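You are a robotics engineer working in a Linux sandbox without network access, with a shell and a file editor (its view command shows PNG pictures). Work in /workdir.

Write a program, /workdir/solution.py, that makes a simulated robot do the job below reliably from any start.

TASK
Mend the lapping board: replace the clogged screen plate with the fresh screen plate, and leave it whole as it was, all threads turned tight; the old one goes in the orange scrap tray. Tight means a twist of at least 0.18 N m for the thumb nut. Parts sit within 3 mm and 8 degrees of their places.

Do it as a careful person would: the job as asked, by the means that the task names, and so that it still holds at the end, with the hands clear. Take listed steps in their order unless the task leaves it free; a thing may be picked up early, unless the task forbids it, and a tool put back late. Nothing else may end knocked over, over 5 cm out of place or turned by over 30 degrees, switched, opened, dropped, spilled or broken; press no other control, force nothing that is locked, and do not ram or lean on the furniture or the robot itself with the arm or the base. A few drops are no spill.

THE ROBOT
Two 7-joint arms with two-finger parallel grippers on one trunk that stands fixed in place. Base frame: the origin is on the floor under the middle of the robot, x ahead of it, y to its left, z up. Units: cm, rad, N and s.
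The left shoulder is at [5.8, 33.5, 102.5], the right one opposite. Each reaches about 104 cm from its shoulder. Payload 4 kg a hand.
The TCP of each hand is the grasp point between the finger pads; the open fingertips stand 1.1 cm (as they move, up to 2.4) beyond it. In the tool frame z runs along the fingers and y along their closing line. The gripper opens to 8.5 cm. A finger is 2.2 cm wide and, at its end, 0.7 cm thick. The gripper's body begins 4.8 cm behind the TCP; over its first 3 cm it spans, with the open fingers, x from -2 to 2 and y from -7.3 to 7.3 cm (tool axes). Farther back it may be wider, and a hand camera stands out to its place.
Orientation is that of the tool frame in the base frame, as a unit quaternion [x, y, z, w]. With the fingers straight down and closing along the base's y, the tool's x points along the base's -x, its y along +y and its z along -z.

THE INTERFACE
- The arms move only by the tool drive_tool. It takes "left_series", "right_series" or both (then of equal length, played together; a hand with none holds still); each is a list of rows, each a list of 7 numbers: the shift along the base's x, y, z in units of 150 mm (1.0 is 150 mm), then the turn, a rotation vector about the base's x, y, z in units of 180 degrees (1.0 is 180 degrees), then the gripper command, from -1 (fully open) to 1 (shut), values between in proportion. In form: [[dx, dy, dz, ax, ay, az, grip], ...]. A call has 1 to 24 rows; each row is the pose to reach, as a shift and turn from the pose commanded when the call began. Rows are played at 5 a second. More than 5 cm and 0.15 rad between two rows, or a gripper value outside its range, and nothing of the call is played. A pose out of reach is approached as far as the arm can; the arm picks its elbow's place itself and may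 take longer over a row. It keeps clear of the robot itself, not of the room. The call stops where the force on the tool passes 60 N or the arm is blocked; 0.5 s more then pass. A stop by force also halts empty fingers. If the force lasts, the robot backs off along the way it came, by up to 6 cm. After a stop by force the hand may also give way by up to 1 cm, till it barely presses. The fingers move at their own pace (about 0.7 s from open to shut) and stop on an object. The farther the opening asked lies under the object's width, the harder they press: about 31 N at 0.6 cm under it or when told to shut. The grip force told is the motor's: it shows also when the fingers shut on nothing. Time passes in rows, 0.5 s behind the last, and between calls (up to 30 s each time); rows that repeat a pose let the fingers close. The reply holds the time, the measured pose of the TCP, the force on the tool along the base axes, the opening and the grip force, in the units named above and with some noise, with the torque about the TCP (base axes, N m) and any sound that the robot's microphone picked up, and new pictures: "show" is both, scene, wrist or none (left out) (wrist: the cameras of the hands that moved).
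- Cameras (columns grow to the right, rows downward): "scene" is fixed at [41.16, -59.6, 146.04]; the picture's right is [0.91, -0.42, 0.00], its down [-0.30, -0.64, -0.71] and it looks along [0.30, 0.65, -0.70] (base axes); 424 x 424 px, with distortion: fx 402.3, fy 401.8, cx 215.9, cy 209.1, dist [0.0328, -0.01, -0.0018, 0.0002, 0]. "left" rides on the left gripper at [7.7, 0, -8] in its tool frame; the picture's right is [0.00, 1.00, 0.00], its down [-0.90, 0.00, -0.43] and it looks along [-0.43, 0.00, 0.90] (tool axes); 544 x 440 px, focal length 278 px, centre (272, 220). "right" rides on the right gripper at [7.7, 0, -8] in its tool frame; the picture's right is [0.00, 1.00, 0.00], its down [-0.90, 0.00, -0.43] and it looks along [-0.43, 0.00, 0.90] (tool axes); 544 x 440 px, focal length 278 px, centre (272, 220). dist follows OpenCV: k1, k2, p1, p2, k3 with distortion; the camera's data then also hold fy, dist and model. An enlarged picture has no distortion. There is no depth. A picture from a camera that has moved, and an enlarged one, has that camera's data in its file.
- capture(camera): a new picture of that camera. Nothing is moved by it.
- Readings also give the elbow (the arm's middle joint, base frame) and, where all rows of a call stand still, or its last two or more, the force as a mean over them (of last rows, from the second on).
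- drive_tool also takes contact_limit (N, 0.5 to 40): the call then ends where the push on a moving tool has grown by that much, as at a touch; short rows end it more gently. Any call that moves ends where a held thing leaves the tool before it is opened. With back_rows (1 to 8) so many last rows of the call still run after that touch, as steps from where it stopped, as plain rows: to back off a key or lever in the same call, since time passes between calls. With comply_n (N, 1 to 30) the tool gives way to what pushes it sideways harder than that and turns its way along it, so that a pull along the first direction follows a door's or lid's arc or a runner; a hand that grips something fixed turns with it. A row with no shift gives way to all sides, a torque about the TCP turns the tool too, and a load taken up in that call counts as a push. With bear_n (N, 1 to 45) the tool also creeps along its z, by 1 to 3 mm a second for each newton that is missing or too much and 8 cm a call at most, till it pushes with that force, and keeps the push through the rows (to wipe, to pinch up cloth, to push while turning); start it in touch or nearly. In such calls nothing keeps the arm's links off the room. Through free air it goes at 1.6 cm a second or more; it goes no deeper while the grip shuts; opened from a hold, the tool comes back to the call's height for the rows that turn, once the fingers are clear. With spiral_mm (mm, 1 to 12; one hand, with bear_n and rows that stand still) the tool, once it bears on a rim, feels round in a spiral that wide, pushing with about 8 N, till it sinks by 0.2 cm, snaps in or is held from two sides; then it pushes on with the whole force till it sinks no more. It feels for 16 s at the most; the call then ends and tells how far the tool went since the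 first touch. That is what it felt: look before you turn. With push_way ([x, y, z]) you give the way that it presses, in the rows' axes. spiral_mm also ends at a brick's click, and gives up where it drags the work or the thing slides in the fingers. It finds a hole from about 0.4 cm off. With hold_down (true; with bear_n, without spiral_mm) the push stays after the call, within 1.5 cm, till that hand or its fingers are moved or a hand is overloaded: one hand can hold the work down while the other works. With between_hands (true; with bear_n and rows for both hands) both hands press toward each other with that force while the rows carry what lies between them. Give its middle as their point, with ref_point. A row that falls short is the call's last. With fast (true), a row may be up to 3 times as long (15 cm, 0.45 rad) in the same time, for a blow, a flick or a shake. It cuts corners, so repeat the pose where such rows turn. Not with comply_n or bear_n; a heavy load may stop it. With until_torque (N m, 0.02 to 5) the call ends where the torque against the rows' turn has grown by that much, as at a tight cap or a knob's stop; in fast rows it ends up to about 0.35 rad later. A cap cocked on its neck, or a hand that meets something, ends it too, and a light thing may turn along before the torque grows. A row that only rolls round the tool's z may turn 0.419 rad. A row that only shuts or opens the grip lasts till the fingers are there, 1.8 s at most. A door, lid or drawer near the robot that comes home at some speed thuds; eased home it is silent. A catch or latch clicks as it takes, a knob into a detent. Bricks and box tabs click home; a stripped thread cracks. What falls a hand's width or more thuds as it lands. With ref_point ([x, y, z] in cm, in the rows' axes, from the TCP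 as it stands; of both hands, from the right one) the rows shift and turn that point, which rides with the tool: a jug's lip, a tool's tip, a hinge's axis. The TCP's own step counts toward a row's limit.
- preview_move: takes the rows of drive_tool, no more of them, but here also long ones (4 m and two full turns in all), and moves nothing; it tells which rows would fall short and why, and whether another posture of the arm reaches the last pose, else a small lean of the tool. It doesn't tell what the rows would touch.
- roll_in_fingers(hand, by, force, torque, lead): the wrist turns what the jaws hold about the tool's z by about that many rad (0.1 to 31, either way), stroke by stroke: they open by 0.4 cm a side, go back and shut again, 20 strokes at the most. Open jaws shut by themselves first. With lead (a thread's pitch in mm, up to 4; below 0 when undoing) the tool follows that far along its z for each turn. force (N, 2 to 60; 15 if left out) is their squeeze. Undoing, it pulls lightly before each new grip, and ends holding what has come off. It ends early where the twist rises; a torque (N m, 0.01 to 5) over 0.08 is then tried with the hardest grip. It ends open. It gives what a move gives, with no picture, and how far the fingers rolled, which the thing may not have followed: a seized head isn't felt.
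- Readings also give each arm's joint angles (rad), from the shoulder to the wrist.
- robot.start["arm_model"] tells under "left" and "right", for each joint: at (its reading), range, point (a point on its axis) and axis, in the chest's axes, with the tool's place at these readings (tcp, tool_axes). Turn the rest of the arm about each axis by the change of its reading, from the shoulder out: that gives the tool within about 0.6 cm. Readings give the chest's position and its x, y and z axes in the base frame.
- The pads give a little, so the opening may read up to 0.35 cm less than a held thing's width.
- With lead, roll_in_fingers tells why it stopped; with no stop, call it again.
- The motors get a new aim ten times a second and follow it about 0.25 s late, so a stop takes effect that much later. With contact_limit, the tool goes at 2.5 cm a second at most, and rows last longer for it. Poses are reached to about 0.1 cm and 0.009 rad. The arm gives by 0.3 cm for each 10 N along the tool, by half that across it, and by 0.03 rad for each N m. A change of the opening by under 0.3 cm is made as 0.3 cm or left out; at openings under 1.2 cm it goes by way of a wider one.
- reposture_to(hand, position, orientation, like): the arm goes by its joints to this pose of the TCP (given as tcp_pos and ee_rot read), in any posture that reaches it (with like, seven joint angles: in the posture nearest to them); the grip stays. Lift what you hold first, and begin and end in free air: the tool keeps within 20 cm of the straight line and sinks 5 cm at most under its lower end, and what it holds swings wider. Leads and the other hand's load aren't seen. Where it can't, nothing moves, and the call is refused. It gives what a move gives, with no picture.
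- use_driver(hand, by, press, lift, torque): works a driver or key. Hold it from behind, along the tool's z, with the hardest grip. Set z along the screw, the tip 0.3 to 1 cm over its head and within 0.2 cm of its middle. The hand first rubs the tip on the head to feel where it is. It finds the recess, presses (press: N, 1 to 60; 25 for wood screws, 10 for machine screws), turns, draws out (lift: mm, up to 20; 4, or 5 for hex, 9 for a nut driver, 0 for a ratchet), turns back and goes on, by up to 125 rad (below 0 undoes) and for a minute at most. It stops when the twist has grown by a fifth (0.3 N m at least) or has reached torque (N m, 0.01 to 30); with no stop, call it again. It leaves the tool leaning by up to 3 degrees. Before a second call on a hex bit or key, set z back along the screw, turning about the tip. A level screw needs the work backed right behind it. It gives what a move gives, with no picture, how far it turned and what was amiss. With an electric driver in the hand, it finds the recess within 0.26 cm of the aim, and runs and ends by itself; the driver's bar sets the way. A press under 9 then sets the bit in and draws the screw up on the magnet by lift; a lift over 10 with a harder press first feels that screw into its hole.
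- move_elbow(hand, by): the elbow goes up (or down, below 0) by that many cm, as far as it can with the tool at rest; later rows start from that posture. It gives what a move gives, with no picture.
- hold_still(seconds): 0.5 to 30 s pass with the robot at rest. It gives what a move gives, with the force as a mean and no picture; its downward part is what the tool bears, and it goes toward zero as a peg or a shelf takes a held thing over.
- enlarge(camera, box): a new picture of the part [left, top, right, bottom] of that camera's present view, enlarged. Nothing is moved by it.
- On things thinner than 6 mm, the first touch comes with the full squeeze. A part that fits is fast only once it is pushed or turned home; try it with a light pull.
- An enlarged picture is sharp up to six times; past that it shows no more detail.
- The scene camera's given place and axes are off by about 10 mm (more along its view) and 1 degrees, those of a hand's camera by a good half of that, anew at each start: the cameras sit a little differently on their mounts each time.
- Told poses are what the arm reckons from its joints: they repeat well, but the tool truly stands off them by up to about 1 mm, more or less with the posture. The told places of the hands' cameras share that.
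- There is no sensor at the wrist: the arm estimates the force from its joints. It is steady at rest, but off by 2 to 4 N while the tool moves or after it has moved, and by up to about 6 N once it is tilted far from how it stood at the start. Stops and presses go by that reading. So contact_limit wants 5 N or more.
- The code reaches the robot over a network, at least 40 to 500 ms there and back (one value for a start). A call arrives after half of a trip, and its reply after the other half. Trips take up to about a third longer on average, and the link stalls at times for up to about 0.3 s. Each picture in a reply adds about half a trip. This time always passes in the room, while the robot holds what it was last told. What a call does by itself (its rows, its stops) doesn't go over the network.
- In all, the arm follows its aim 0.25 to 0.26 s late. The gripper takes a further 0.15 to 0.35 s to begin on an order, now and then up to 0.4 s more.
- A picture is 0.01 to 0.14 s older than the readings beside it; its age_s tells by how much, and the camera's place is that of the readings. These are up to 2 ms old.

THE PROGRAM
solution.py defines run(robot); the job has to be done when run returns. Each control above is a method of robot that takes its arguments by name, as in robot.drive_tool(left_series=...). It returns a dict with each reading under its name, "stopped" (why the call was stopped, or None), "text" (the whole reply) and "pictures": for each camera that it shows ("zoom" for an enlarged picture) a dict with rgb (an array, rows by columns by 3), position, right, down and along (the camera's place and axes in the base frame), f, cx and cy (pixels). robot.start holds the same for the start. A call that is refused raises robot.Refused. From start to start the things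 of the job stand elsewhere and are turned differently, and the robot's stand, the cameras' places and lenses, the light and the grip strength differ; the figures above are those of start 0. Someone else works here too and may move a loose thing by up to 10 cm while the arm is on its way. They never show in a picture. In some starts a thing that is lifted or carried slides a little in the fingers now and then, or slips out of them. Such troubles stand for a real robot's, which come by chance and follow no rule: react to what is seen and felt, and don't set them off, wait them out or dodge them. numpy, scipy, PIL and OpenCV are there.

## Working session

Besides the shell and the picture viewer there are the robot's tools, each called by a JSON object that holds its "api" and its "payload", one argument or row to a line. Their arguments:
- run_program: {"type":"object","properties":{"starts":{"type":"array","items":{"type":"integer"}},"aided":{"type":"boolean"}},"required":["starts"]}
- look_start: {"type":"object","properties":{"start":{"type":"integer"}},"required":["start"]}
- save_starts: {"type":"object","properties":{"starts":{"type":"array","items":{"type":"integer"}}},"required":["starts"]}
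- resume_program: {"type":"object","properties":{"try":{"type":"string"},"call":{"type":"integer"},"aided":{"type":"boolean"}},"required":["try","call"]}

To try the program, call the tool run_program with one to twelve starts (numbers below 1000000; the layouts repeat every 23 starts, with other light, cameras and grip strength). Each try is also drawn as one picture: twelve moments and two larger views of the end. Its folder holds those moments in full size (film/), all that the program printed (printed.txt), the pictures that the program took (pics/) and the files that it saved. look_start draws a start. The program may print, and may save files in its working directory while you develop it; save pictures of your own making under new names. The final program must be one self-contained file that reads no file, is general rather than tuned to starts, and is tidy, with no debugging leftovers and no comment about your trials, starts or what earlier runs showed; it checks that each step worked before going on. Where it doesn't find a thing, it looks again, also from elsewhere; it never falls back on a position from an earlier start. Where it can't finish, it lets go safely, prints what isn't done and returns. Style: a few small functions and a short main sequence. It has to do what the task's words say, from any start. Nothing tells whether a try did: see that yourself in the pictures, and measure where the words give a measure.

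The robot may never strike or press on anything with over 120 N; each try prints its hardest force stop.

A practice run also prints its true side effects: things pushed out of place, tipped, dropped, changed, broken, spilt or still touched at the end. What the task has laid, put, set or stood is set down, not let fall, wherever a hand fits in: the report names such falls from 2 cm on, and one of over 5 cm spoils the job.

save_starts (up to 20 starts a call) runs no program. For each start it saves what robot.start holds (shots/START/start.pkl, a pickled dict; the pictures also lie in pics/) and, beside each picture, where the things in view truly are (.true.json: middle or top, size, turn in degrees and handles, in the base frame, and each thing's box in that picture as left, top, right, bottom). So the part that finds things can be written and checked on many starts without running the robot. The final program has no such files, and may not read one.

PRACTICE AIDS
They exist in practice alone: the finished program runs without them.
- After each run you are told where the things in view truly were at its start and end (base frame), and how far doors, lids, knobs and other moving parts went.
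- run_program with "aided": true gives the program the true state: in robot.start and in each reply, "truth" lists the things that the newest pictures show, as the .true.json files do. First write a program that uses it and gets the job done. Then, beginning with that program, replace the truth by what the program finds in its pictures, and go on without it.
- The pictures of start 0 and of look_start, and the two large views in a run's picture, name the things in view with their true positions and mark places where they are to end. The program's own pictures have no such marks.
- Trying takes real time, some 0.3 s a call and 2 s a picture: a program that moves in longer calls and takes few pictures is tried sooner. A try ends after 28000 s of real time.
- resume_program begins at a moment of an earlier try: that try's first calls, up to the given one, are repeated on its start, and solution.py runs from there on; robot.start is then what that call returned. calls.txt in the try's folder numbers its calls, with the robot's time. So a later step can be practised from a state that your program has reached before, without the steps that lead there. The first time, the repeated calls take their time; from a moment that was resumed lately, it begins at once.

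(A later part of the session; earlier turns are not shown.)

```bash
cd /workdir && cat src/c_vision.py
```

```text
# ---------------------------------------------------------------- seeing

class View:
    """A picture with the pose of its camera. Whatever lies behind one of the boxes is left out of fits."""

    def __init__(self, picture, told, correction, boxes=()):
        self.told, self.camera = told, told @ correction
        self.focal, self.centre = picture["f"], np.array([picture["cx"], picture["cy"]]) - 0.5
        self.rgb = picture["rgb"]
        self.tone = cv2.GaussianBlur(np.log(self.rgb.astype(np.float32) + 16), (0, 0), 0.9)
        self.boxes = list(boxes)

    def project(self, points):
        p = (points - self.camera[:3, 3]) @ self.camera[:3, :3]
        return self.centre + self.focal * p[..., :2] / np.maximum(p[..., 2:], 0.1)

    def inside(self, pixels, margin=3):
        return np.all((pixels > margin) & (pixels < np.array(self.rgb.shape[1::-1]) - 1 - margin), axis=-1)

    def clear(self, points):
        """Which points are not behind a box; a box is a pose with its lowest and highest corner."""
        free = np.ones(points.shape[:-1], bool)
        for frame, low, high in self.boxes:
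            eye = apply(inv(frame), self.camera[:3, 3])
            ray = apply(inv(frame), points) - eye + 1e-9
            a, b = (low - eye) / ray, (high - eye) / ray
            free &= np.minimum(a, b).max(-1).clip(0) > np.maximum(a, b).min(-1).clip(max=0.995)
        return free

    def shown(self, edges, at):
        """The edge samples of a thing at this pose that face the camera and are not hidden."""
        points = apply(at, edges[:, :3])
        facing = np.sum(edges[:, 6:] @ at[:3, :3].T * (self.camera[:3, 3] - points), axis=1) >= 0
        return edges[facing & self.clear(points)]

    def trace(self, edges, at):
        """Pixels and unit normals of edge samples."""
        pixels = self.project(apply(at, edges[:, :3]))
        along = self.project(apply(at, edges[:, :3] + 0.01 * edges[:, 3:6])) - pixels
        along /= norm(along, axis=-1, keepdims=True) + 1e-12
        return pixels, along[..., ::-1] * [1, -1]

    def gap(self, edges, a, b):
        """How far apart two poses of a thing look, across the lines of sight."""
        edges = self.shown(edges, a)
        points = edges[self.inside(self.trace(edges, a)[0]), :3]
        p, q = (apply(inv(self.camera) @ at, points) for at in (a, b))
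        return np.median(norm(np.cross(p, q), axis=1) / norm(p, axis=1))


def sample(image, pixels, border=cv2.BORDER_REPLICATE):
    pixels = pixels.astype(np.float32)
    return cv2.remap(image, pixels[..., 0], pixels[..., 1], cv2.INTER_LINEAR, borderMode=border)


def edge_directions(tone, blur):
    """The doubled angle of the edges near each pixel, as a vector that is short where there is no clear edge."""
    gx, gy = (cv2.Sobel(tone, cv2.CV_32F, *d, scale=1 / 8) for d in ((1, 0), (0, 1)))
    xx, yy, xy = ((a * b).sum(-1) for a, b in ((gx, gx), (gy, gy), (gx, gy)))
    strength = xx + yy + 3 * np.median(xx + yy) + 1e-4
    return cv2.GaussianBlur(np.dstack([xx - yy, 2 * xy]) / strength[..., None], (0, 0), blur)


def pixel_motion(view, edges, at):
    """How far each edge sample moves across itself for a unit step along or about each axis of the thing."""
    pixels, normals = view.trace(edges, at)
    moved = view.project(apply(at @ twist(1e-3 * np.eye(6)), edges[:, :3]))
    return np.sum((moved - pixels) * normals, axis=-1).T / 1e-3


def rough_poses(views, outline, guess, span):
    """The best few of a grid of poses within the span, and the grid's step in pixels."""
    sights = [(view, view.shown(outline, guess)) for view in views]
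    reach = span * np.sqrt(np.mean(np.vstack([pixel_motion(*sight, guess) for sight in sights]) ** 2, axis=0))
    step = 2.0
    while np.prod(2 * np.round(reach / step) + 1) > 20000:
        step *= 1.15
    counts = np.round(reach / step).astype(int)
    grid = np.array(list(product(*(range(-n, n + 1) for n in counts))))
    poses, score, best = guess @ twist(grid * span / np.maximum(counts, 1)), 0, []
    for view, edges in sights:
        pixels, normals = view.trace(edges[::len(edges) // 130 + 1], poses)
        found = sample(edge_directions(view.tone, 0.7 * step), pixels, cv2.BORDER_CONSTANT)
        score += np.mean(found[..., 0] * (2 * normals[..., 0] ** 2 - 1) + found[..., 1] * 2 * normals.prod(-1), axis=1)
    for _ in range(min(3 * len(views), len(grid))):
        best.append(np.argmax(score))
        score[np.abs(grid - grid[best[-1]]).max(axis=1) <= 1] = -np.inf
    return poses[best], step


def edge_offsets(view, pixels, normals, width):
    """For each sample the way in pixels to the clearest edge nearby, and how clear that edge is (0 to 1)."""
    ways = np.arange(-np.ceil(width) - 2, np.ceil(width) + 2.5)
    across, along = pixels[:, None] + ways[:, None] * normals[:, None], normals[:, None, ::-1] * [1, -1]
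    profile = np.mean([sample(view.tone, across + k * along) for k in (-2, -1, 0, 1, 2)], axis=0)
    slope = norm(profile[:, 2:] - profile[:, :-2], axis=-1)
    left, peak, right = slope[:, :-2], slope[:, 1:-1], slope[:, 2:]
    clarity = ((peak >= left) & (peak > right)) * peak ** 2 / (peak ** 2 + 0.05 ** 2)
    pick = np.arange(len(pixels)), np.argmax(np.sqrt(clarity * peak) * np.exp(-(ways[2:-2] / width) ** 2), axis=1)
    between = 0.5 * (right - left) / (2 * peak - left - right).clip(1e-6)
    return ways[2:-2][pick[1]] + between[pick].clip(-0.5, 0.5), clarity[pick] * view.inside(pixels)


def share_found(view, outline, at, slack=0.0):
    """How much of the outline at this pose lies on edges of the picture (0 to 1)."""
    edges = view.shown(outline, at)
    if len(edges) < 12:
        return 0.0
    pixels, normals = view.trace(edges, at)
    width = max(1.5, slack * view.focal / norm((at - view.camera)[:3, 3]))
    offsets, clarity = edge_offsets(view, pixels, normals, width / 0.75)
    return np.sum(clarity * np.exp(-(offsets / width) ** 2)) / max(view.inside(pixels).sum(), 0.4 * len(edges), 12)


def look_alike(view, shape, at):
    """Whether a telltale stretch of the outline should be seen here and is not."""
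    in_view = [edges for edges in shape.telltales if len(view.shown(edges, at)) > 15]
    return any(share_found(view, edges, at, 0.12) < 0.35 for edges in in_view)


def refine(views, outline, start, guess, span, step):
    """Pull the outline onto the edges of the pictures."""
    at, free, prior = start, span > 0, 1 / span[span > 0] ** 2
    for width in np.geomspace(2 * step + 1, 2.0, 8):
        sights = [(view, view.shown(outline, at)) for view in views]
        if min(len(edges) for _, edges in sights) < 12:
            break
        offsets, clarity = np.hstack([edge_offsets(view, *view.trace(edges, at), width) for view, edges in sights])
        motion = np.vstack([pixel_motion(*sight, at) for sight in sights])[:, free]
        off = inv(guess) @ at
        off = np.r_[off[:3, 3], rotvec(off)][free]
        change = np.zeros(6)
        for _ in range(3):
            weight = clarity / (1 + ((offsets - motion @ change[free]) / (0.5 * width)) ** 2) ** 2 * 20 / len(offsets)
            pull = motion.T @ (weight * offsets) - prior * off
            change[free] = np.linalg.solve(motion.T * weight @ motion + np.diag(prior), pull)
        at = at @ twist(change)
    return at


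def fit(views, shape, guess, span):
    """The pose near the guess whose outline matches the pictures best, and how well it matches the worst of them.

    The span tells how far to search along and about the thing's own axes.
    """
    span = np.multiply(span, (1, 1, 1, 1, 1, shape.turns != ROUND), dtype=float)
    if any(len(view.shown(shape.edges, guess)) < 12 for view in views):
        return guess, 0.0
    starts, step = rough_poses(views, shape.edges, guess, span)
    poses = [refine(views, shape.edges, start, guess, span, step) for start in starts]
    scores = [min(share_found(view, shape.edges, at) for view in views) for at in poses]
    return poses[np.argmax(scores)], max(scores)


def fit_in_depth(views, shape, guess):
    """Like fit, for a part that may lie at any height over the table, and aslant if that matches clearly better."""
    best, pitch = (guess, 0.0), 0.15 if shape.long else 0.45
    for roll, aslant in ((0, False), (0, True), (-0.3, True), (0.3, True), (-0.6, True), (0.6, True)):
        at = guess @ pose(roll=roll)
        for span in ((1.2, 1.2, 1.8, 0.15, pitch, 0.08), (0.4, 0.4, 0.5, 0.15, pitch / 3, 0.02)):
            at, _ = fit(views, shape, at, np.multiply(span, (1, 1, 1, aslant, aslant, 1)))
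        score = min(fit([view], shape, at, (0.15, 0.15, 0.35, 0, 0, 0.01))[1] for view in views)
        possible = at[2, 2] > 0.65 and apply(at, (0, shape.grip.y, -shape.size[2]))[2] > TABLE - 0.5
        if possible and score > best[1] + 0.05:
            best = at, score
    return best


# ---------------------------------------------------------------- searching

PLAN_CELL, WORKPLACE = 0.5, ((40, -56), (98, 68))


def floor_plan(z, cell, area=WORKPLACE):
    """Points on a level plane between two corners; rows run along y and columns along x."""
    x, y = np.meshgrid(*(np.arange(low, high, cell) for low, high in zip(*area)))
    return np.dstack([x, y, np.full_like(x, z)])


def table_tone(tones):
    """The usual tone among the bright ones."""
    return np.median(tones[tones[:, 1] > np.percentile(tones[:, 1], 85) - 0.5], axis=0)


def from_above(view, points):
    """Tone of the picture at the points, less that of the table, and which of the points it shows."""
    pixels = view.project(points)
    seen = view.inside(pixels) & view.clear(points)
    tone = sample(view.tone, pixels)
    return tone - table_tone(tone[seen]), seen


def likeness(tone, colour):
    red, green, blue = np.moveaxis(tone, -1, 0)
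    gap = (red - green - colour[0]) ** 2 + (blue - green - colour[1]) ** 2 + (0.25 * (green - colour[2])) ** 2
    return np.exp(-gap / colour[3] ** 2)


def share_tinted(view, shape, at):
    """How much of the top face has the colours that it should have (0 to 1)."""
    tone = view.tone - table_tone(view.tone.reshape(-1, 3))
    under = [likeness(sample(tone, view.project(apply(at, local))[None]), colour) for colour, local in shape.tints]
    return min(map(np.mean, under), default=1.0)


def bare_table(view):
    """Which cells of the floor plan the picture shows as bare table."""
    tone, seen = from_above(view, floor_plan(TABLE, PLAN_CELL))
    return seen & (likeness(tone, (0, 0, -0.1, 0.13)) > 0.4)


def stamp(points, cell, weights=1.0):
    """A pattern of points as a small picture around their origin."""
    cells = np.round(points[:, :2] / cell).astype(int)
    half = np.abs(cells).max()
    picture = np.zeros((2 * half + 1, 2 * half + 1), np.float32)
    np.add.at(picture, (cells[:, 1] + half, cells[:, 0] + half), weights / len(cells))
    return picture


def search(view, shape, z, area=WORKPLACE):
    """The best few matches in outline and colour of a level thing at this height, each with its score."""
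    cell = max(0.12, shape.size[0] / 80)
    points = floor_plan(z, cell, area)
    tone, seen = from_above(view, points)
    edges = shape.edges[shape.edges[:, 2] == 0]
    directions = edge_directions(tone, 1.0) * seen[..., None]
    colours = [likeness(tone, colour) * seen for colour, _ in shape.tints]
    best, yaws = np.zeros(seen.shape), np.zeros(seen.shape)
    for yaw in np.arange(0, 2 * PI / shape.turns, 3.5 * cell / shape.size[0]):
        def mean_under(layer, local, weights=1.0):
            pattern = stamp(apply(pose(yaw=yaw), local), cell, weights)
            return cv2.filter2D(layer, -1, pattern, borderType=cv2.BORDER_CONSTANT)

        angle = 2 * (np.arctan2(edges[:, 4], edges[:, 3]) + yaw)
        score = -(mean_under(directions[..., 0], edges[:, :3], np.cos(angle))
                  + mean_under(directions[..., 1], edges[:, :3], np.sin(angle)))
        for colour, (_, local) in zip(colours, shape.tints):
            score *= np.sqrt(mean_under(colour, local).clip(0))
        best, yaws = np.maximum(best, score), np.where(score > best, yaw, yaws)
    matches = []
    for _ in range(5):
        peak = np.unravel_index(best.argmax(), best.shape)
        matches.append((best[peak], pose(points[peak], yaws[peak])))
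        best[norm(points - points[peak], axis=-1) < shape.size[1]] = 0
    return [match for match in matches if match[0] > (0.12 if shape.tints else 0.45)]


def ranked(matches):
    return [at for _, at in sorted(matches, key=lambda match: -match[0])]
```

```bash
cd /workdir && cat src/d_hand.py
```

```text
# ---------------------------------------------------------------- moving

FLIP = np.diag([-1.0, 1.0, -1.0])
CAMERA = np.array([[0, 0.9027, 0.4302, -7.7], [1, 0, 0, 0], [0, 0.4302, -0.9027, 8], [0, 0, 0, 1]])
WRIST, REACH, YAW_RANGE = 30.95, 72.5, 2.5
CLEAR = STUD_TIP + 1.3
WIDE_OPEN, FINGER_ROOM = 8.5, 1.4
USUAL_POSTURE = [-0.5, 0.5, -1.0, 1.5, 0.4, 1.4, 2.5]


def finger_length(width):
    """How far the fingertips stand beyond the TCP at this opening."""
    return 2.38 - 0.023 * (width - 1.2) ** 2


def angles(at):
    """Yaw, roll and lean of a hand; the lean is about the closing line of the fingers and may pass the level."""
    return Rotation.from_matrix(at[:3, :3]).as_euler("ZXY")


class Hand:
    """An arm with its gripper and camera. In the hand's frame z points to the wrist and the camera lies toward -x."""

    def __init__(self, robot, side, sign):
        self.robot, self.side = robot, side
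        self.shoulder = np.add(robot.start["chest position"], [5.8, 33.5 * sign, 0])
        self.rest, self.middle_yaw = (40, 42 * sign, 100), 2.8 * sign
        self.correction, self.calibrated = np.eye(4), False
        self.opening, self.load, self.hold, self.bias = WIDE_OPEN, None, None, None
        self.last_view = None
        self.read(robot.start)

    def order(self, control, **arguments):
        try:
            return getattr(self.robot, control)(**arguments)
        except self.robot.Refused as refusal:
            raise Mishap(f"{control} was refused ({refusal})") from refusal

    def read(self, reply):
        """Take over the readings of a reply, and notice when the load is gone."""
        self.at = pose(reply[self.side + "_tcp_pos"])
        self.at[:3, :3] = Rotation.from_quat(reply[self.side + "_ee_rot"]).as_matrix() @ FLIP
        self.width, self.joints = reply[self.side + "_gripper_width"], reply[self.side + "_joint angles"]
        wound = self.middle_yaw - np.sign(self.middle_yaw) * self.joints[6]
        self.yaw = wound + wrap(angles(self.at)[0] - wound)
        if self.load:
            self.load.at = self.at @ self.hold
            if self.width < self.load.shape.grip.width - 0.6:
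                thing, self.load = self.load, None
                thing.lost = True
                raise Mishap(f"the {thing.name} has left the fingers")
        return reply

    def coordinates(self, at):
        """Place, yaw, roll and lean, with the yaw counted so that the wrist can turn there."""
        yaw, roll, lean = angles(at)
        near = self.yaw if abs(wrap(yaw - self.yaw)) < 0.2 else self.middle_yaw
        return np.r_[at[:3, 3], near + wrap(yaw - near), roll, lean]

    def stretch(self, at):
        """Distance from the shoulder to the wrist."""
        return norm(at[:3, 3] + WRIST * at[:3, 2] - self.shoulder)

    def strain(self, at):
        """How awkward a pose is for the arm; over 100 where it can't be taken."""
        stretch, turn = self.stretch(at), abs(wrap(yaw_of(at) - self.middle_yaw))
        return 100 * (stretch > REACH or turn > YAW_RANGE) + 0.3 * max(stretch - REACH + 3, 0) + 0.3 * turn

    def effort(self, at):
        return self.strain(at) + 0.2 * abs(self.coordinates(at)[3] - self.yaw)

    def pose_for(self, goal):
        """The easiest pose of the hand that brings its load to the goal."""
        options = [alike @ inv(self.hold) for alike in self.load.shape.alike(goal)]
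        return min(options, key=lambda at: self.effort(self.raised(at)))

    def within_reach(self, at, reach=REACH):
        """The pose, drawn toward the shoulder as far as it has to be."""
        arm = at[:3, 3] + WRIST * at[:3, 2] - self.shoulder
        share = np.sqrt(reach ** 2 - arm[2] ** 2) / norm(arm[:2])
        return shifted(at, min(share - 1, 0) * arm * [1, 1, 0])

    def outward(self, at):
        """The yaw at which the camera stands on the side away from the shoulder."""
        way = self.shoulder - at[:3, 3]
        return np.arctan2(way[1], way[0])

    def raised(self, at, floor=CLEAR):
        """The pose, lifted till fingers and load pass over everything."""
        points = [apply(at, [(-1.1, 0, -2.4), (1.1, 0, -2.4)])]
        if self.load:
            points.append(apply(at @ self.hold, self.load.shape.corners))
        return shifted(at, max(floor - np.vstack(points)[:, 2].min(), 0) * UP)

    def drive(self, steps, **limits):
        """Play shifts and turns that count from the present pose; gives why that was stopped, if it was."""
        grip = 1 - 2 * self.opening / WIDE_OPEN
        rows = [[*map(float, np.divide(step, [15, 15, 15, PI, PI, PI])), grip] for step in steps]
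        return self.read(self.order("drive_tool", **{self.side + "_series": rows}, **limits))["stopped"]

    def path_to(self, target):
        """Poses on the way there, all within reach and near enough to each other to be played as rows."""
        start = self.coordinates(self.at)
        change = self.coordinates(target) - start
        count = int(max(norm(change[:3]) / 4, norm(change[3:]) / 0.12))
        while True:
            count += 1
            way = start + np.outer(np.arange(1, count + 1) / count, change)
            path = [self.within_reach(pose(c[:3], c[3], roll=c[4]) @ pose(pitch=c[5]), REACH + 0.8) for c in way]
            if norm(np.diff([at[:3, 3] for at in (self.at, *path)], axis=0), axis=1).max() < 4.5:
                return path

    def go(self, target, **limits):
        for _ in range(6):
            path = self.path_to(target)
            steps = [np.r_[(at - self.at)[:3, 3], rotvec(at @ inv(self.at))] for at in path[:22]]
            if self.drive(steps + 2 * steps[-1:], **limits):
                raise Mishap(f"the {self.side} arm was stopped on its way")
            if len(path) <= 22 and norm((target - self.at)[:3, 3]) < 1 and angle_between(target, self.at) < 0.3:
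                return
        raise Mishap(f"the {self.side} arm falls short")

    def unfold(self):
        """With its shoulder turned over, the arm can't reach across; bring it into the usual posture."""
        if self.joints[1] < 0:
            place = [*map(float, self.at[:2, 3]), 108.0]
            self.read(self.order("reposture_to", hand=self.side, position=place, orientation=[0, 1, 0, 0],
                                 like=USUAL_POSTURE))

    def stand(self, at):
        """Stand upright at the place of this pose, with its yaw."""
        self.go(self.within_reach(pose(at[:3, 3], angles(at)[0])))

    def align(self, target):
        for _ in range(3):
            if apart(self.at, target) > 0.035 or angle_between(target, self.at) > 0.005:
                self.go(target)

    def travel(self, target):
        """Rise clear of everything and go to above the target."""
        if self.raised(self.at)[2, 3] > self.at[2, 3] + 0.3:
            self.go(self.raised(self.at))
        self.go(self.raised(target))

    def push(self, by, force):
        """A slow straight move that ends at a touch; gives whether it went all the way."""
        count = min(int(norm(by) / 0.4) + 1, 24)
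        return not self.drive([np.r_[by, 0, 0, 0] * (k + 1) / count for k in range(count)], contact_limit=force)

    def feel_to(self, z, force, beyond=0.0):
        """Go up or down to this height, trying on after a touch while that gains way; gives how far above it ends."""
        for _ in range(4):
            before = self.at[2, 3]
            arrived = self.push((z - beyond - before) * UP, force)
            if arrived or abs(self.at[2, 3] - before) < 0.3 or abs(self.at[2, 3] - z) < 0.2:
                break
        return self.at[2, 3] - z

    def hover(self, goal):
        """Bring the load, as it now lies in the fingers, over its goal; gives the hand's pose for that goal."""
        self.study_load()
        target = self.pose_for(goal)
        self.go(self.raised(target), contact_limit=15)
        self.align(self.raised(target))
        return target

    def lower(self, goal, slack, feelers):
        """Lower the load till it stands at its goal; where it catches on the way, rise and try a little aside."""
        for aside in feelers:
            gap = self.feel_to(self.hover(shifted(goal, aside))[2, 3], 5, beyond=0.9)
            if gap < -0.6:
                raise Mishap(f"the {self.load.name} found nothing to stand on")
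            if gap < slack:
                return
        self.hover(goal)
        raise Mishap(f"the {self.load.name} stopped short of its place")

    def set_fingers(self, opening):
        self.opening = opening
        self.drive([np.zeros(6)])

    def stroke(self, angle, rise, opening, **limits):
        """Set the fingers, then roll the wrist."""
        self.opening, count = opening, int(abs(angle) / 0.4) + 1
        return self.drive([np.array([0, 0, rise, 0, 0, angle]) * k / count for k in range(count + 1)], **limits)

    def screw(self, angle, torque):
        """Turn what lies between the fingers down its thread; gives whether the torque (N m) was reached."""
        reply = self.order("roll_in_fingers", hand=self.side, by=angle, force=30, torque=torque, lead=10 * THREAD_PITCH)
        self.read(reply)
        self.opening = self.width
        return "torque" in (reply["stopped"] or "")

    def straddle(self, target, thing):
        """Bring the open fingers down around the thing."""
        self.travel(target)
        self.align(self.raised(target))
        if self.feel_to(target[2, 3], 7) > 0.25:
            raise Mishap(f"the fingers met something above the {thing.name}")

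    def check_width(self, thing):
        if abs(self.width - thing.shape.grip.width) > 0.4:
            raise Mishap(f"the fingers have not got the {thing.name}")

    def take(self, thing, hold):
        """Note the thing as held, and how it looks while its place is still known; gives whether it looks right."""
        self.check_width(thing)
        self.load, self.hold, thing.at, thing.seated = thing, hold, self.at @ hold, False
        seen = self.sight(thing, (0.8, 0.1, 0.5, 0, 0.1, 0.02))
        right = seen is not None and self.last_view.gap(thing.shape.edges, thing.at, seen) < 0.45
        self.bias = inv(seen) @ thing.at if right and not thing.shape.long else np.eye(4)
        return right

    def let_go(self):
        self.load = None
        self.set_fingers(min(self.width + FINGER_ROOM, WIDE_OPEN))

    def retire(self):
        if norm(self.at[:3, 3] - self.rest) > 3:
            back = 0.15 * (self.shoulder - self.at[:3, 3]) * [1, 1, 0]
            self.travel(shifted(self.at, back + max(90 - self.at[2, 3], 0) * UP))
            self.go(pose(self.rest, self.middle_yaw))

    def boxes(self, thing):
        """What of the hand and its load may hide that thing from the camera."""
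        half, tip = self.width / 2, -finger_length(self.width)
        own = [((-2, -7.3, 4.8), (2, 7.3, 15)),
               ((-1.2, half, tip), (1.2, half + 1.3, 2)), ((-1.2, -half - 1.3, tip), (1.2, -half, 2)),
               ((-1.8, half, 1), (1.8, 7.5, 9)), ((-1.8, -7.5, 1), (1.8, -half, 9))]
        boxes = [(self.at, np.array(low), np.array(high)) for low, high in own]
        if self.load and self.load is not thing:
            boxes.append((self.load.at, self.load.shape.low - 0.3, self.load.shape.high + 0.3))
        return boxes

    def view(self, thing=None, margin=0.0):
        """A new picture: the whole view, or the part around a thing."""
        if thing is None:
            picture = self.order("capture", camera=self.side)["pictures"][self.side]
        else:
            local = np.vstack([thing.shape.edges[:, :3] + (x, y, 0) for x, y in product((-margin, margin), repeat=2)])
            points = apply(inv(self.at @ CAMERA @ self.correction) @ thing.at, local)
            pixels = (272, 220) + 278 * points[:, :2] / points[:, 2:].clip(1)
            low, high = pixels.min(0).clip(0, (544, 440)), pixels.max(0).clip(0, (544, 440))
            size = np.clip(np.max((high - low) / (544, 440)), 1 / 6, 1) * np.array([544, 440])
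            corner = ((low + high - size) / 2).clip(0, (544, 440) - size)
            box = [float(v) for v in np.floor(np.r_[corner, corner + size])]
            picture = self.order("enlarge", camera=self.side, box=box)["pictures"]["zoom"]
        self.last_view = View(picture, self.at @ CAMERA, self.correction, self.boxes(thing))
        return self.last_view

    def sight(self, thing, span, least=0.45):
        """The thing's pose from a new picture, if it is seen near where it should be."""
        view = self.view(thing, span[0] + 0.4)
        at, score = fit([view], thing.shape, thing.at, span)
        return None if score < least or thing.seated and look_alike(view, thing.shape, at) else at

    def misses(self, thing):
        """Whether the place of the thing is in view and the thing is not there."""
        seen, edges = self.sight(thing, (0.4, 0.4, 0, 0, 0, 0.03)), thing.shape.edges
        return seen is None and len(self.last_view.shown(edges, thing.at)) > len(edges) / 4

    def study_load(self):
        """See how the load lies in the fingers; the sight of a small part only tells whether it has slid."""
        thing = self.load
        for span in ((0.8, 0.1, 0.5, 0, 0.15, 0.02), (2.0, 0.1, 1.2, 0, 0.5, 0.02)):
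            seen = self.sight(thing, span)
            if seen is not None:
                if thing.shape.long or self.last_view.gap(thing.shape.edges, thing.at, seen @ self.bias) > 0.1:
                    thing.at = seen @ self.bias
                    self.hold = inv(self.at) @ thing.at
                return
```

```bash
cd /workdir && sed -n 1,330p src/e_job.py
```

```text
# ---------------------------------------------------------------- the workplace

LEANS = (0, 0.2, 0.35, 0.5, 0.6, -0.2, -0.35)
STROKE, TORQUES = 5.4, (0.3, 0.25, 0.21)
FEELERS = np.array([(0, 0, 0)] + [(radius * np.cos(hour * PI / 6), radius * np.sin(hour * PI / 6), 0)
                                  for radius, hours in ((0.16, (0, 6, 2, 8, 4, 10)),
                                                        (0.3, (1, 7, 3, 9, 5, 11, 0, 6, 2, 8, 4, 10)))
                                  for hour in hours])
FENCE_TIPS = pose((0, 1.6, -1.9), roll=0.245) @ pose((0, -1.6, 1.9))       # off its studs, it tips onto its pads
MEETING, STAND_OFF = (64, 0, 100), pose(12 * UP)        # where the hands pass a part, and whence they come
ATTEMPTS = 8


def seat(z, x=0.0, yaw=0.0):
    return pose((x, 0, z - BASE_TOP), yaw)


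def as_gripped(thing):
    """The thing's pose as it will be once the fingers have shut on it: they take a little roll out of the fence."""
    if thing.kind is not FENCE:
        return thing.at
    yaw, pitch, roll = Rotation.from_matrix(thing.at[:3, :3]).as_euler("ZYX")
    rail = np.array([0, FENCE.grip.y, 0])
    return pose(apply(thing.at, rail), yaw, pitch, roll - np.clip(roll, -0.3, 0.3)) @ pose(-rail)


def ways_to_lie(thing, at):
    """The shapes and rough poses that a part seen at this pose may have; the fence's pads may be on either side."""
    poses = (at, at @ pose((0, 2 * FENCE.grip.y, 0), PI)) if thing.kind is FENCE else (at,)
    return product(LIES.get(thing.kind, [thing.kind]), poses)


def grasp_on(thing, yaw=0.0, lean=0.0, shift=0.0):
    """The pose of the hand in the frame of the thing."""
    grip, corner = thing.shape.grip, 1.1 * abs(np.sin(lean))
    depth = min(grip.depth, min(grip.deepest, apply(thing.at, (0, grip.y, 0))[2] - TABLE - 0.12) - corner)
    tips = pose((0, grip.y, 0), yaw) @ pose((shift - grip.shift, 0, -depth), pitch=lean)
    return tips @ pose(finger_length(grip.width) * UP)


def finger_points(grip):
    """Points on the outside of the opened fingers and their knuckles, in the hand's frame."""
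    inner, tip = (grip.width + FINGER_ROOM) / 2, -finger_length(grip.width)
    spots = [(inner, tip), (inner + 0.8, tip), (inner + 1.4, tip + 1.5), (inner + 2.2, 2), (7.3, 4.6)]
    return np.array([(x, side * y, z) for x in (-1.1, 0, 1.1) for side in (-1, 1) for y, z in spots])


def meeting_poses(giver, taker):
    """Poses for two hands to meet, each from its own side; the taker's is given in the frame of the giver."""
    y = np.sign(giver.shoulder[1]) * (UP - taker[:3, 2])
    z = np.cross((1, 0, 0), y)
    level = np.eye(4)
    level[:3, :3] = [axis / norm(axis) for axis in (np.cross(y, z), y, z)]
    options = [pose(MEETING, pitch=pitch) @ level @ pose(-taker[:3, 3] / 2) for pitch in (-PI / 4, 3 * PI / 4)]
    at = max(options, key=lambda at: (at + at @ taker)[:3, 2] @ (-1, 0, 0.5))       # wrists high and near
    return at, at @ taker


def second_grasp(giver):
    """The grasp by its proper top for the giver's load: away from its fingers or across them, easy on the wrist."""
    def merit(grasp):
        taker = giver.hold @ thing.shape.proper @ grasp
        return norm(taker[:3, 3]) - abs(taker[1, 1]) + 0.1 * meeting_poses(giver, taker)[1][:3, 0] @ (-1, 0, 1)

    thing, ends = giver.load, 2 if giver.load.shape.long else 24
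    righted = Thing(thing.name, thing.kind, at=pose(MEETING))
    return max((grasp_on(righted, 2 * PI * k / ends) for k in range(ends)), key=merit)


class Bench:
    """Where the things are, and the ways to find and to move them."""

    def __init__(self, robot):
        self.hands = [Hand(robot, "left", 1), Hand(robot, "right", -1)]
        self.hand = self.hands[0]
        self.board, self.tray = Thing("lapping board", BOARD), Thing("scrap tray", TRAY)
        self.fresh = Thing("fresh screen plate", FRESH_PLATE, seat(77.0))
        self.old = Thing("clogged screen plate", OLD_PLATE, seat(77.0), True)
        self.fence = Thing("guide fence", FENCE, seat(79.0), True)
        self.studs, self.clamps, self.collars, self.nuts = (
            [Thing(name, shape, seat(z, x, PI / 2), True) for x in (-STUD_X, STUD_X)]
            for name, shape, z in (("stud", STUD, STUD_TIP), ("screen clamp", CLAMP, 78.2),
                                   ("nylon collar", COLLAR, 79.8), ("thumb nut", NUT, 81.3)))
        self.stack = [self.fresh, *self.clamps, self.fence,
                      self.collars[0], self.nuts[0], self.collars[1], self.nuts[1]]
        self.things = [self.board, self.tray, self.old, *self.studs, *self.stack]
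        self.table, self.reserved, self.blocked, self.retries = None, [], [], 0

    def persist(self, failure, step, *arguments):
        """Do a step; after a mishap, find again what has got lost and try anew."""
        for self.retries in range(ATTEMPTS):
            try:
                if self.hand.opening == 0 and not self.hand.load:
                    self.hand.let_go()
                for thing in self.things:
                    if thing.lost or len(thing.balked) in (3, 6):
                        self.look_for(thing)
                return step(*arguments)
            except Mishap as mishap:
                print(f"Trying again: {mishap}.")
        raise Trouble(failure)

    def hand_for(self, at):
        """The hand that is at work with a load, or else the nearer one."""
        return min(self.hands, key=lambda hand: (not hand.load, not hand.calibrated, hand.stretch(at)))

    def use(self, hand):
        """Take the other hand out of the way of this one."""
        for other in self.hands:
            if other is not hand:
                other.retire()
        self.hand = hand
        return hand

    def follow_board(self):
        for thing in self.things:
            if thing.seated:
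                thing.at = self.board.at @ thing.seat

    # ------------------------------------------------------------ finding

    def survey(self):
        """Find board, tray and fresh plate; gives the pictures with the hands that took them."""
        left, right = self.hands
        heights, shots = {self.board: BASE_TOP, self.tray: TRAY_RIM, self.fresh: REST_TOP + 0.8}, []
        for places in ([(right, 63, -22), (left, 63, 34), (right, 55, -14), (left, 55, 16)],
                       [(left, 68, 20), (right, 68, -30), (left, 60, 50), (right, 66, -6)]):
            for hand, x, y in places:
                hand.travel(hand.within_reach(pose((x, y, 106), PI, 0.2)))
                shots.append((hand, hand.view()))
            for thing, z in heights.items():
                matches = ranked(match for _, view in shots for match in search(view, thing.shape, z))
                thing.at = matches[0] if matches else None
            unseen = [thing.name for thing in heights if thing.at is None]
            if not unseen:
                self.follow_board()
                return shots
        raise Trouble(f"the {unseen[0]} was not found")

    def prepare(self):
        """Survey the table, set the hand cameras right on a nut and map where the table is bare."""
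        for hand in self.hands:
            with suppress(Mishap):
                hand.unfold()
        shots = self.persist("the table could not be looked over", self.survey)
        for hand in reversed(self.hands):
            nut = min(self.nuts, key=lambda nut: hand.stretch(nut.at))
            if hand.stretch(nut.at) < REACH + 7:
                self.persist(f"the {hand.side} camera could not be set right", self.calibrate, hand, nut)
        for hand, view in shots:
            view.camera = view.told @ hand.correction
        self.table = np.any([bare_table(view) for _, view in shots], axis=0)

    def calibrate(self, hand, nut):
        """Look at the nut from several sides, and find the camera mount that makes all sights agree."""
        def misfit(x):
            gaps = [apply(inv(told @ twist(x[:6])), (*x[6:], height)) for told, _ in sights]
            gaps = [np.r_[(p[:2] - q[:2] * p[2] / q[2]) / 0.02, (p[2] - q[2]) / 0.2] for p, (_, q) in zip(gaps, sights)]
            return np.r_[np.ravel(gaps), x[:3] / 0.6, x[3:6] / 0.012]

        self.use(hand)
        self.follow_board()
        sights, height, expected = [], nut.at[2, 3], nut.at
        for turn, *offset in ((0, 7.7, 0, 9), (0, 8, 3, 13), (-1.4, 2, 0, 5), (0, 2, 0, 4.5), (1.4, 2, 0, 4.5)):
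            hand.travel(hand.within_reach(pose(nut.at[:3, 3], hand.outward(nut.at) + turn) @ pose(offset)))
            view = hand.view(nut, 2.4)
            at, score = fit([view], NUT, nut.at, (2.2, 2.2, 1.2, 0, 0, 0))
            if score > 0.4:
                sights.append((view.told, apply(inv(view.camera), at[:3, 3])))
                solved = least_squares(misfit, np.r_[np.zeros(6), at[:2, 3]])
                hand.correction, nut.at = twist(solved.x[:6]), pose((*solved.x[6:], height))
        hand.calibrated = len(sights) == 5 and np.std(solved.fun[:-6]) < 1.5
        if not hand.calibrated:
            hand.correction, self.board.lost = np.eye(4), True
            raise Mishap("the sights of the nut do not agree")
        self.board.at = shifted(self.board.at, nut.at[:3, 3] - expected[:3, 3])
        self.follow_board()

    def approach(self, hand, thing, like=None, aside=0.0):
        """Bring the camera over the thing, with the hand turned like the given pose.

        Over the board and the tray the hand stands crosswise, so that a long load hides little of them.
        """
        offset = pose((1, aside, 13) if thing.shape.long else (7, aside, 6.5))
        if thing.shape in (BOARD, TRAY):
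            offset, lean = pose((5, aside, 15)), angles(hand.at)[2]
            likes = [pose(thing.at[:3, 3], yaw_of(thing.at) + turn, lean) for turn in (-PI / 2, PI / 2)]
            like = min(likes, key=lambda like: hand.effort(like @ offset))
        elif like is None:
            like = pose(yaw=hand.outward(thing.at), pitch=np.clip((hand.stretch(thing.at) - REACH) / 25, 0, 0.6))
        hand.travel(hand.within_reach(shifted(like, (thing.at - like)[:3, 3]) @ offset))

    def find(self, hand, thing, like=None):
        """Measure the thing from close by; each new attempt looks from another place."""
        self.approach(hand, thing, like, (0, 2, -2)[self.retries % 3])
        if thing.seated:
            self.see(hand, self.board)
        self.see(hand, thing)

    def see(self, hand, thing):
        """Measure the thing from where the hand is."""
        shape = thing.shape
        span = (0.6 if thing.seated else 1.2,) * 2 + (0.7 * (shape is NUT and thing.seated), 0, 0)
        at = hand.sight(thing, span + (0.08 if shape.long else 0.25,))
        if at is None:
            (self.board if shape is STUD else thing).lost = True
            raise Mishap(f"the {thing.name} was not where it was expected")
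        thing.at = at
        if thing is self.board:
            self.follow_board()

    def rivals(self, thing):
        """The other loose parts whose places are known."""
        parts = (self.old, *self.stack) if thing.shape.grip else ()
        return [other for other in parts if other is not thing and not other.lost]

    def guesses(self, view, thing, middle, radius):
        """Sightings around that point at which the picture may show the thing, rather than another part."""
        rivals = [other for other in self.rivals(thing) if not (other.seated and thing.covers(other))]
        known = [view.project(mark) for other in rivals for mark in other.marks()]
        reach, matches = radius + thing.kind.size[0] / 2 + 0.5, []
        area = middle[:2, 3] - reach, middle[:2, 3] + reach
        for shape in LIES.get(thing.kind, [thing.kind]):
            for z in (TABLE + shape.size[2] + 0.5, BASE_TOP + thing.seat[2, 3]) if shape.grip else (thing.at[2, 3],):
                matches += [(score, Thing(thing.name, shape, at=at)) for score, at in search(view, shape, z, area)]
        for sighting in ranked(matches):
            pixel = view.project(sighting.at[:3, 3])
            if apart(sighting.at, middle) < radius and all(norm(pixel - other) > 12 for other in known):
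                known.append(pixel)
                yield sighting

    def confirm(self, hand, thing, sighting):
        """The sighting made exact, if close looks from two places agree on it and it is no other part."""
        shape, loose = sighting.shape, bool(sighting.shape.grip)
        self.approach(hand, sighting)
        sighting.at = hand.sight(sighting, (1.6, 1.6, 2.2 * loose, 0, 0, 0.2), least=0.3)
        if sighting.at is None:
            return None
        views = [hand.last_view]
        self.approach(hand, sighting, aside=5)
        views.append(hand.view(sighting, 1.0))
        if loose:
            fits = [(*fit_in_depth(views, shape, at), shape) for shape, at in ways_to_lie(thing, sighting.at)]
            at, score, shape = max(fits, key=lambda found: found[1])
        else:
            at, score = fit(views[1:], shape, sighting.at, (0.4, 0.4, 0, 0, 0, 0.03))
        taken = any(norm(mark - at[:3, 3]) < 0.6 for other in self.rivals(thing) for mark in other.marks())
        mesh = not shape.long and np.mean([share_found(view, ring(0.58, 0), at) for view in views]) > 0.36
        if score < 0.5 or taken or mesh or all(look_alike(view, shape, at) for view in views):
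            return None
        return Thing(thing.name, shape, at=at)

    def look_around(self, thing, middle, radius):
        """A sighting of the thing, if it is found from above that point."""
        hand = self.use(self.hand_for(middle))
        hand.travel(hand.within_reach(pose((middle[0, 3] - 4, middle[1, 3], 104 if thing.shape.long else 95), PI, 0.2)))
        guesses = self.guesses(hand.view(), thing, middle, radius)
        return next(filter(None, (self.confirm(hand, thing, guess) for guess in guesses)), None)

    def look_for(self, thing):
        """Search where the thing was, and then farther and farther around."""
        places = (0, 0), (-8, 3), (8, -3), (0, -18), (0, 18), (-14, -18), (-14, 18), (14, -18), (14, 18)
        finds = (self.look_around(thing, shifted(thing.at, (x, y, 0)), 18) for x, y in places)
        sighting, thing.lost = next(filter(None, finds), None), False
        if sighting is None:
            raise Trouble(f"the {thing.name} is nowhere to be seen")
        thing.shape, thing.at = sighting.shape, sighting.at
        if thing.shape.grip:
            x, y, z = (thing.at - self.board.at @ thing.seat)[:3, 3]
            in_place = np.hypot(x, y) < 0.7 and -0.5 < z < 0.35 + THREAD_LENGTH * (thing.shape is NUT)
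            thing.seated = in_place and thing.shape is thing.kind
        self.follow_board()

    def stray_part(self):
        """A part that should lie hidden under the nuts but is found on the table, if there is one."""
        for part in (self.clamps[0], self.collars[0], self.clamps[1], self.collars[1]):
            sighting = self.look_around(part, part.at, 11.5)
            if sighting and sighting.at[2, 3] < TABLE + part.shape.size[2] + 0.5:
                part.at, part.seated = sighting.at, False
                return part
        return None

    # ------------------------------------------------------------ planning

    def crowding(self, thing, at):
        """How many points of a hand at this pose would lie in other things."""
        points, count = apply(at, finger_points(thing.shape.grip)), 0
        for other in self.things:
            if other is not thing:
                local = apply(inv(other.at), points)
                count += np.sum(np.all(np.abs(local[:, :2]) < other.shape.high[:2] + 0.2, axis=1) & (local[:, 2] < 0))
        return count

    def plan(self, thing, goal=None):
        """The hand and the grasp that suit both the thing as it lies and its goal."""
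        def hover(at):
            return shifted(at, max(CLEAR + 2.7 - at[2, 3], 0) * UP)

        options, ends = [], 24 if thing.shape.turns == ROUND else 2
        goals = [] if goal is None else thing.shape.alike(goal)
        hands = [hand for hand in self.hands if hand.calibrated]
        for hand, k, lean, shift in product(hands, range(ends), LEANS, (0, 0.5, -0.5)):
            grasp = grasp_on(thing, 2 * PI * k / ends, lean, shift)
            at = as_gripped(thing) @ grasp
            slant = 3 * np.arccos(min(at[2, 2], 1)) + 8 * abs(at[2, 1])
            cost = hand.strain(hover(at)) + slant + (lean < 0) + 2 * abs(shift) + 0.5 * (hand is not self.hand)
            options.append((cost, hand, grasp, at))
        best = 100, None
        for cost, hand, grasp, at in sorted(options, key=lambda option: option[0]):
            if cost < best[0]:
                failed = [angle_between(at, other) for other in thing.balked if apart(at, other) < 3]
                cost += min((hand.strain(hover(alike @ grasp)) for alike in goals), default=0)
                cost += 2 * self.crowding(thing, at) + sum(3 * np.exp(-4 * angle ** 2) for angle in failed)
                best = min(best, (cost, (hand, grasp)), key=lambda option: option[0])
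        if best[1] is None:
            raise Trouble(f"the {thing.name} is out of reach")
        return best[1]

    def free_spot(self, hand, thing, hold):
        """A pose on the bare table, near the thing and with room for the fingers."""
        points = floor_plan(TABLE + thing.shape.size[2], PLAN_CELL)
        free = self.table.astype(np.uint8)
        taken = [other for other in self.things if other is not thing]
        for other in taken + [spot for spot in self.reserved if spot.name != thing.name]:
            corners = (apply(other.at, other.shape.corners)[:, :2] - points[0, 0, :2]) / PLAN_CELL
            cv2.fillConvexPoly(free, cv2.convexHull(np.round(corners).astype(np.int32)), 0)
        room = cv2.distanceTransform(free, cv2.DIST_L2, 5) * PLAN_CELL
        fingers = apply(inv(hold), finger_points(thing.shape.grip))
```

```bash
cd /workdir && sed -n 331,620p src/e_job.py
```

```text
        low, high = thing.shape.low, thing.shape.high
        needed = np.vstack([patch(low[0], high[0], low[1], high[1]), fingers[fingers[:, 2] < 1.5]])
        blocked = sum(40 * (norm(points - spot[:3, 3], axis=-1) < 6) for spot in self.blocked)
        best = None, np.inf
        for turn in (pose(yaw=yaw) for yaw in np.arange(0, 2 * PI, PI / 24)):
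            at = turn @ inv(hold)
            twisted = abs(wrap(yaw_of(at) - hand.middle_yaw))
            stretch = norm(points + apply(at, WRIST * UP) + (CLEAR - TABLE) * UP - hand.shoulder, axis=-1)
            spare = cv2.erode(room, stamp(apply(turn, needed), PLAN_CELL).astype(bool).astype(np.uint8))
            cost = (norm(points - thing.at[:3, 3], axis=-1) + 8 * (3 - spare).clip(0) + 3 * twisted
                    + 2 * (stretch - REACH + 6).clip(0) + blocked)
            cost[(spare < 0.9) | (stretch > REACH - 0.7) | (twisted > YAW_RANGE - 0.2)] = np.inf
            if cost.min() < best[1]:
                best = shifted(turn, points[np.unravel_index(cost.argmin(), cost.shape)]), cost.min()
        if best[0] is None:
            raise Trouble(f"there is no room on the table for the {thing.name}")
        return best[0]

    def keep_room_for(self, thing):
        """Keep a spot on the table free for a large part that comes off later."""
        hand, grasp = self.plan(thing)
        self.reserved.append(Thing(thing.name, thing.shape, at=self.free_spot(hand, thing, inv(grasp))))

    # ------------------------------------------------------------ carrying

    def grasp(self, thing, goal):
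        """Shut the fingers on the thing; each new attempt takes another grasp."""
        hand, grasp = self.plan(thing, goal)
        self.use(hand).opening = thing.shape.grip.width + FINGER_ROOM
        thing.balked += (as_gripped(thing) @ grasp,)
        self.find(hand, thing, as_gripped(thing) @ grasp)
        target = as_gripped(thing) @ grasp
        hand.straddle(target, thing)
        hand.set_fingers(0)
        if not hand.take(thing, shifted(inv(grasp), (inv(hand.at) @ target)[:3, 3] * (1, 0, 1))):
            hand.let_go()
            raise Mishap(f"the {thing.name} lies amiss in the fingers")

    def fetch(self, thing, goal=None):
        """Have the thing in a hand, lifted clear."""
        if thing.shape is NUT and thing.seated:
            self.unscrew(thing)
        elif self.hand.load is not thing:
            self.grasp(thing, goal)
        hand, start = self.hand, self.hand.at[2, 3]
        if hand.feel_to(hand.raised(hand.at)[2, 3], 10) < -0.3:
            hand.feel_to(start, 5, beyond=0.3)
            hand.let_go()
            raise Mishap(f"the {thing.name} would not come up")
        thing.balked = ()
        return hand

    def set_down(self, hand, goal, slack, feelers=FEELERS[:1], nudge=None):
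        """Lower the load to its goal and let go once it stands there."""
        thing = hand.load
        hand.travel(hand.pose_for(goal))
        hand.lower(goal, slack, feelers @ goal[:3, :3].T)
        if nudge is not None:
            hand.push(nudge, 5)
        hand.let_go()
        thing.at = pose((*thing.at[:2, 3], goal[2, 3]), yaw_of(thing.at))

    def turn_over(self, giver):
        """Pass a part that has tumbled to the other hand, which takes it by its proper top; gives that hand."""
        thing, taker = giver.load, next(hand for hand in self.hands if hand is not giver)
        grasp, taker.opening = second_grasp(giver), thing.kind.grip.width + FINGER_ROOM
        meeting = meeting_poses(giver, giver.hold @ thing.shape.proper @ grasp)
        try:
            for hand, at in zip((giver, taker), meeting):
                hand.stand(at @ STAND_OFF)
                hand.go(at @ STAND_OFF)
            giver.go(meeting[0])
            giver.study_load()
            target = thing.at @ thing.shape.proper @ grasp
            taker.align(target @ pose(4 * UP))
            taker.push((target - taker.at)[:3, 3], 12)
            taker.set_fingers(0)
            taker.check_width(Thing(thing.name, thing.kind))
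            giver.let_go()
            self.hand, thing.shape = taker, thing.kind
            taker.take(thing, inv(grasp))
        finally:
            empty = giver if self.hand is taker else taker
            empty.let_go()
            empty.go(empty.at @ STAND_OFF)
            empty.stand(empty.at)
            empty.retire()
            self.hand.stand(self.hand.at)
        return taker

    def park(self, thing):
        """Lay the thing on the table, the right way up."""
        hand = self.fetch(thing)
        if thing.shape is not thing.kind:
            hand = self.turn_over(hand)
        spot = self.free_spot(hand, thing, hand.hold)
        self.blocked.append(spot)
        self.set_down(hand, spot, 1.1 if thing.shape.long else 0.5)     # a long part sags, so one end touches early
        self.blocked.pop()
        if thing.shape is FENCE:
            thing.at = thing.at @ FENCE_TIPS
        self.find(hand, thing, hand.at)

    def in_tray(self, plate):
        local = apply(inv(self.tray.at) @ plate.at, plate.shape.corners)
        return np.all(np.abs(local[:, :2]) < TRAY.high[:2]) and np.all(local[:, 2] < -0.5)

    def scrap(self, plate):
        """Lay the plate in the tray if it is not there yet, and see that it is."""
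        def floor():
            return self.tray.at @ pose((TRAY_FLOOR + plate.shape.size[2] - TRAY_RIM) * UP)

        if self.hand.load or not self.in_tray(plate):
            hand = self.fetch(plate, floor())
            self.find(hand, self.tray)
            self.set_down(hand, floor(), 0.9)
        hand = self.use(self.hand_for(plate.at))
        self.find(hand, self.tray)
        self.see(hand, plate)
        if not self.in_tray(plate):
            raise Mishap(f"the {plate.name} is not in the tray")

    def bed_is_ready(self, hand, part):
        """See that the parts on which this one comes to lie are still in their places."""
        below = [other for other in self.stack if part.covers(other)]
        for other in below:
            uppermost = not any(upper.covers(other) for upper in below)
            if uppermost and not other.doubted and (self.retries > 2 or hand.misses(other)):
                self.park(part)
                other.lost, other.doubted, other.seated = True, True, False
                return False
        return True

    def mount(self, part):
        """Put the part over its stud or studs; a nut is set on the tip."""
        if part.shape is not part.kind or self.hand.load and self.retries % 3 == 2:
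            self.park(part)
        hand = self.fetch(part, self.board.at @ part.seat)
        like = hand.pose_for(self.board.at @ part.seat)
        stud = min(self.studs, key=lambda stud: apart(stud.at, like @ CAMERA if part.shape.long else like))
        self.find(hand, self.board if part.shape.long else stud, like)
        if not self.bed_is_ready(hand, part):
            return
        if part.shape.long:
            hand.travel(shifted(like, -4.5 * self.board.at[:3, 1]))
            self.see(hand, stud)
        self.board.at = shifted(self.board.at, (stud.at - self.board.at @ stud.seat)[:3, 3])
        above, slack = (THREAD_LENGTH, 0.3) if part.shape is NUT else (0.0, 0.6)
        # The rail of the fence just fits between the clamps, so they are set as far apart as their holes allow.
        outward = 0.2 * np.sign(part.seat[0, 3]) * self.board.at[:3, 0] if part.shape is CLAMP else None
        self.set_down(hand, shifted(self.board.at @ part.seat, above * UP), slack, FEELERS, outward)
        part.seated = True
        self.find(hand, part, hand.at)
        goal = self.board.at @ part.seat
        turned = part.shape.turns != ROUND and abs(wrap(yaw_of(part.at) - yaw_of(goal), PI)) > 0.04
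        if apart(part.at, goal) > 0.6 or turned:
            raise Mishap(f"the {part.name} does not sit true")

    # ------------------------------------------------------------ the nuts

    def draw_near(self):
        """Draw the board a little toward the robot, by a nut, if an upright hand can't work on that nut."""
        def excess(nut):
            return self.hand_for(nut.at).stretch(shifted(self.board.at @ nut.seat, 4 * UP)) - REACH + 0.4

        for _ in range(5):
            nut = max((nut for nut in self.nuts if nut.seated), key=excess)
            if excess(nut) < 0:
                return
            hand = self.use(self.hand_for(nut.at))
            toward = -self.board.at[:3, 1] * np.sign(self.board.at[0, 1])
            like = pose(yaw=np.arctan2(toward[1], toward[0]), pitch=0.2)
            hand.opening = NUT.grip.width + FINGER_ROOM
            self.find(hand, nut, like)
            hand.straddle(pose(nut.at[:3, 3]) @ like @ pose((finger_length(NUT.grip.width) - 1.1) * UP), nut)
            hand.set_fingers(0)
            hand.push(toward * np.clip(1.2 * excess(nut) + 0.8, 0.8, 4.5), 35)
            hand.let_go()
            self.look_for(self.board)
        raise Trouble("the board can't be brought within reach")

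    def wind_up(self, nut, sense):
        """Set the open fingers around the nut, with the wrist wound back for a stroke in that sense."""
        hand = self.use(self.hand_for(nut.at))
        hand.opening = NUT.grip.width + FINGER_ROOM
        self.find(hand, nut)
        hand.straddle(pose(nut.at[:3, 3], hand.middle_yaw - sense * STROKE / 2) @ grasp_on(nut), nut)
        return hand, nut.at[2, 3] - (self.board.at @ nut.seat)[2, 3]

    def unscrew(self, nut):
        """Undo the nut stroke by stroke, till a light pull takes it off."""
        self.draw_near()
        hand, undone = self.wind_up(nut, 1)
        seated_z, rise = hand.at[2, 3] - undone, THREAD_PITCH * STROKE / (2 * PI)
        for _ in range(12):
            hand.stroke(STROKE, rise, 0)
            hand.check_width(nut)
            undone = min(undone + rise, THREAD_LENGTH)
            if undone > THREAD_LENGTH - 0.02 and hand.push(UP, 6):
                hand.take(nut, inv(grasp_on(nut)))
                return
            hand.stroke(-STROKE, seated_z + undone - hand.at[2, 3], NUT.grip.width + FINGER_ROOM)
        raise Mishap("the thumb nut has not come off")

    def tighten(self, nut):
        """Run the nut down in long strokes, then turn it on till the torque is reached."""
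        if not nut.seated:
            return
        hand, undone = self.wind_up(nut, -1)
        rise = THREAD_PITCH * STROKE / (2 * PI)
        for _ in range(min(int(undone / rise), 6)):
            if hand.stroke(-STROKE, -rise, 0, until_torque=0.5):
                break
            hand.check_width(nut)
            hand.stroke(STROKE, 0, NUT.grip.width + FINGER_ROOM)
        hand.screw(18, TORQUES[0])
        reached = any(hand.screw(3, torque) for torque in TORQUES)
        self.find(hand, nut)
        if nut.at[2, 3] - (self.board.at @ nut.seat)[2, 3] > 0.15 or not reached:
            raise Mishap("the thumb nut is not tight on its collar")

    def finish(self):
        """Put down what is still held and take the hands away."""
        if self.hand.load:
            with suppress(Trouble):
                self.persist("", self.park, self.hand.load)
        for hand in (self.hand, *self.hands):
            with suppress(Mishap):
                if hand.load:
                    hand.feel_to(TABLE, 5)
                if hand.opening == 0:
                    hand.let_go()
                hand.retire()


# ---------------------------------------------------------------- the job

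def uncover(bench, part):
    """Take off whatever lies over the place of this part, and lay it on the table."""
    for other in reversed(bench.stack):
        if other.seated and other.covers(part):
            uncover(bench, other)
            bench.persist(f"a {other.name} could not be taken off", bench.park, other)


def put_on(bench, part):
    uncover(bench, part)
    bench.persist(f"a {part.name} is not on the board", bench.mount, part)
    if part.shape is NUT:
        bench.persist("a thumb nut is not tight", bench.tighten, part)


def build_up(bench):
    """Put on the lowest part that is missing, till none is."""
    for _ in range(3 * len(bench.stack)):
        missing = [part for part in bench.stack if not part.seated]
        part = missing[0] if missing else bench.persist("the work could not be looked over", bench.stray_part)
        if part is None:
            return
        put_on(bench, part)
    raise Trouble("the parts do not stay on the board")


def mend(bench):
    bench.prepare()
    bench.persist("the board is out of reach", bench.draw_near)
    bench.keep_room_for(bench.fence)
    uncover(bench, bench.old)
    bench.persist("the clogged plate is not in the tray", bench.scrap, bench.old)
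    build_up(bench)
    bench.persist("the clogged plate has not stayed in the tray", bench.scrap, bench.old)


def run(robot):
    bench = Bench(robot)
    try:
        mend(bench)
        print("The board is mended.")
    except Trouble as trouble:
        missing = ", ".join(part.name for part in bench.stack if not part.seated)
        print(f"Not finished: {trouble}. Not on the board: {missing or 'nothing'}.")
    finally:
        bench.finish()
```

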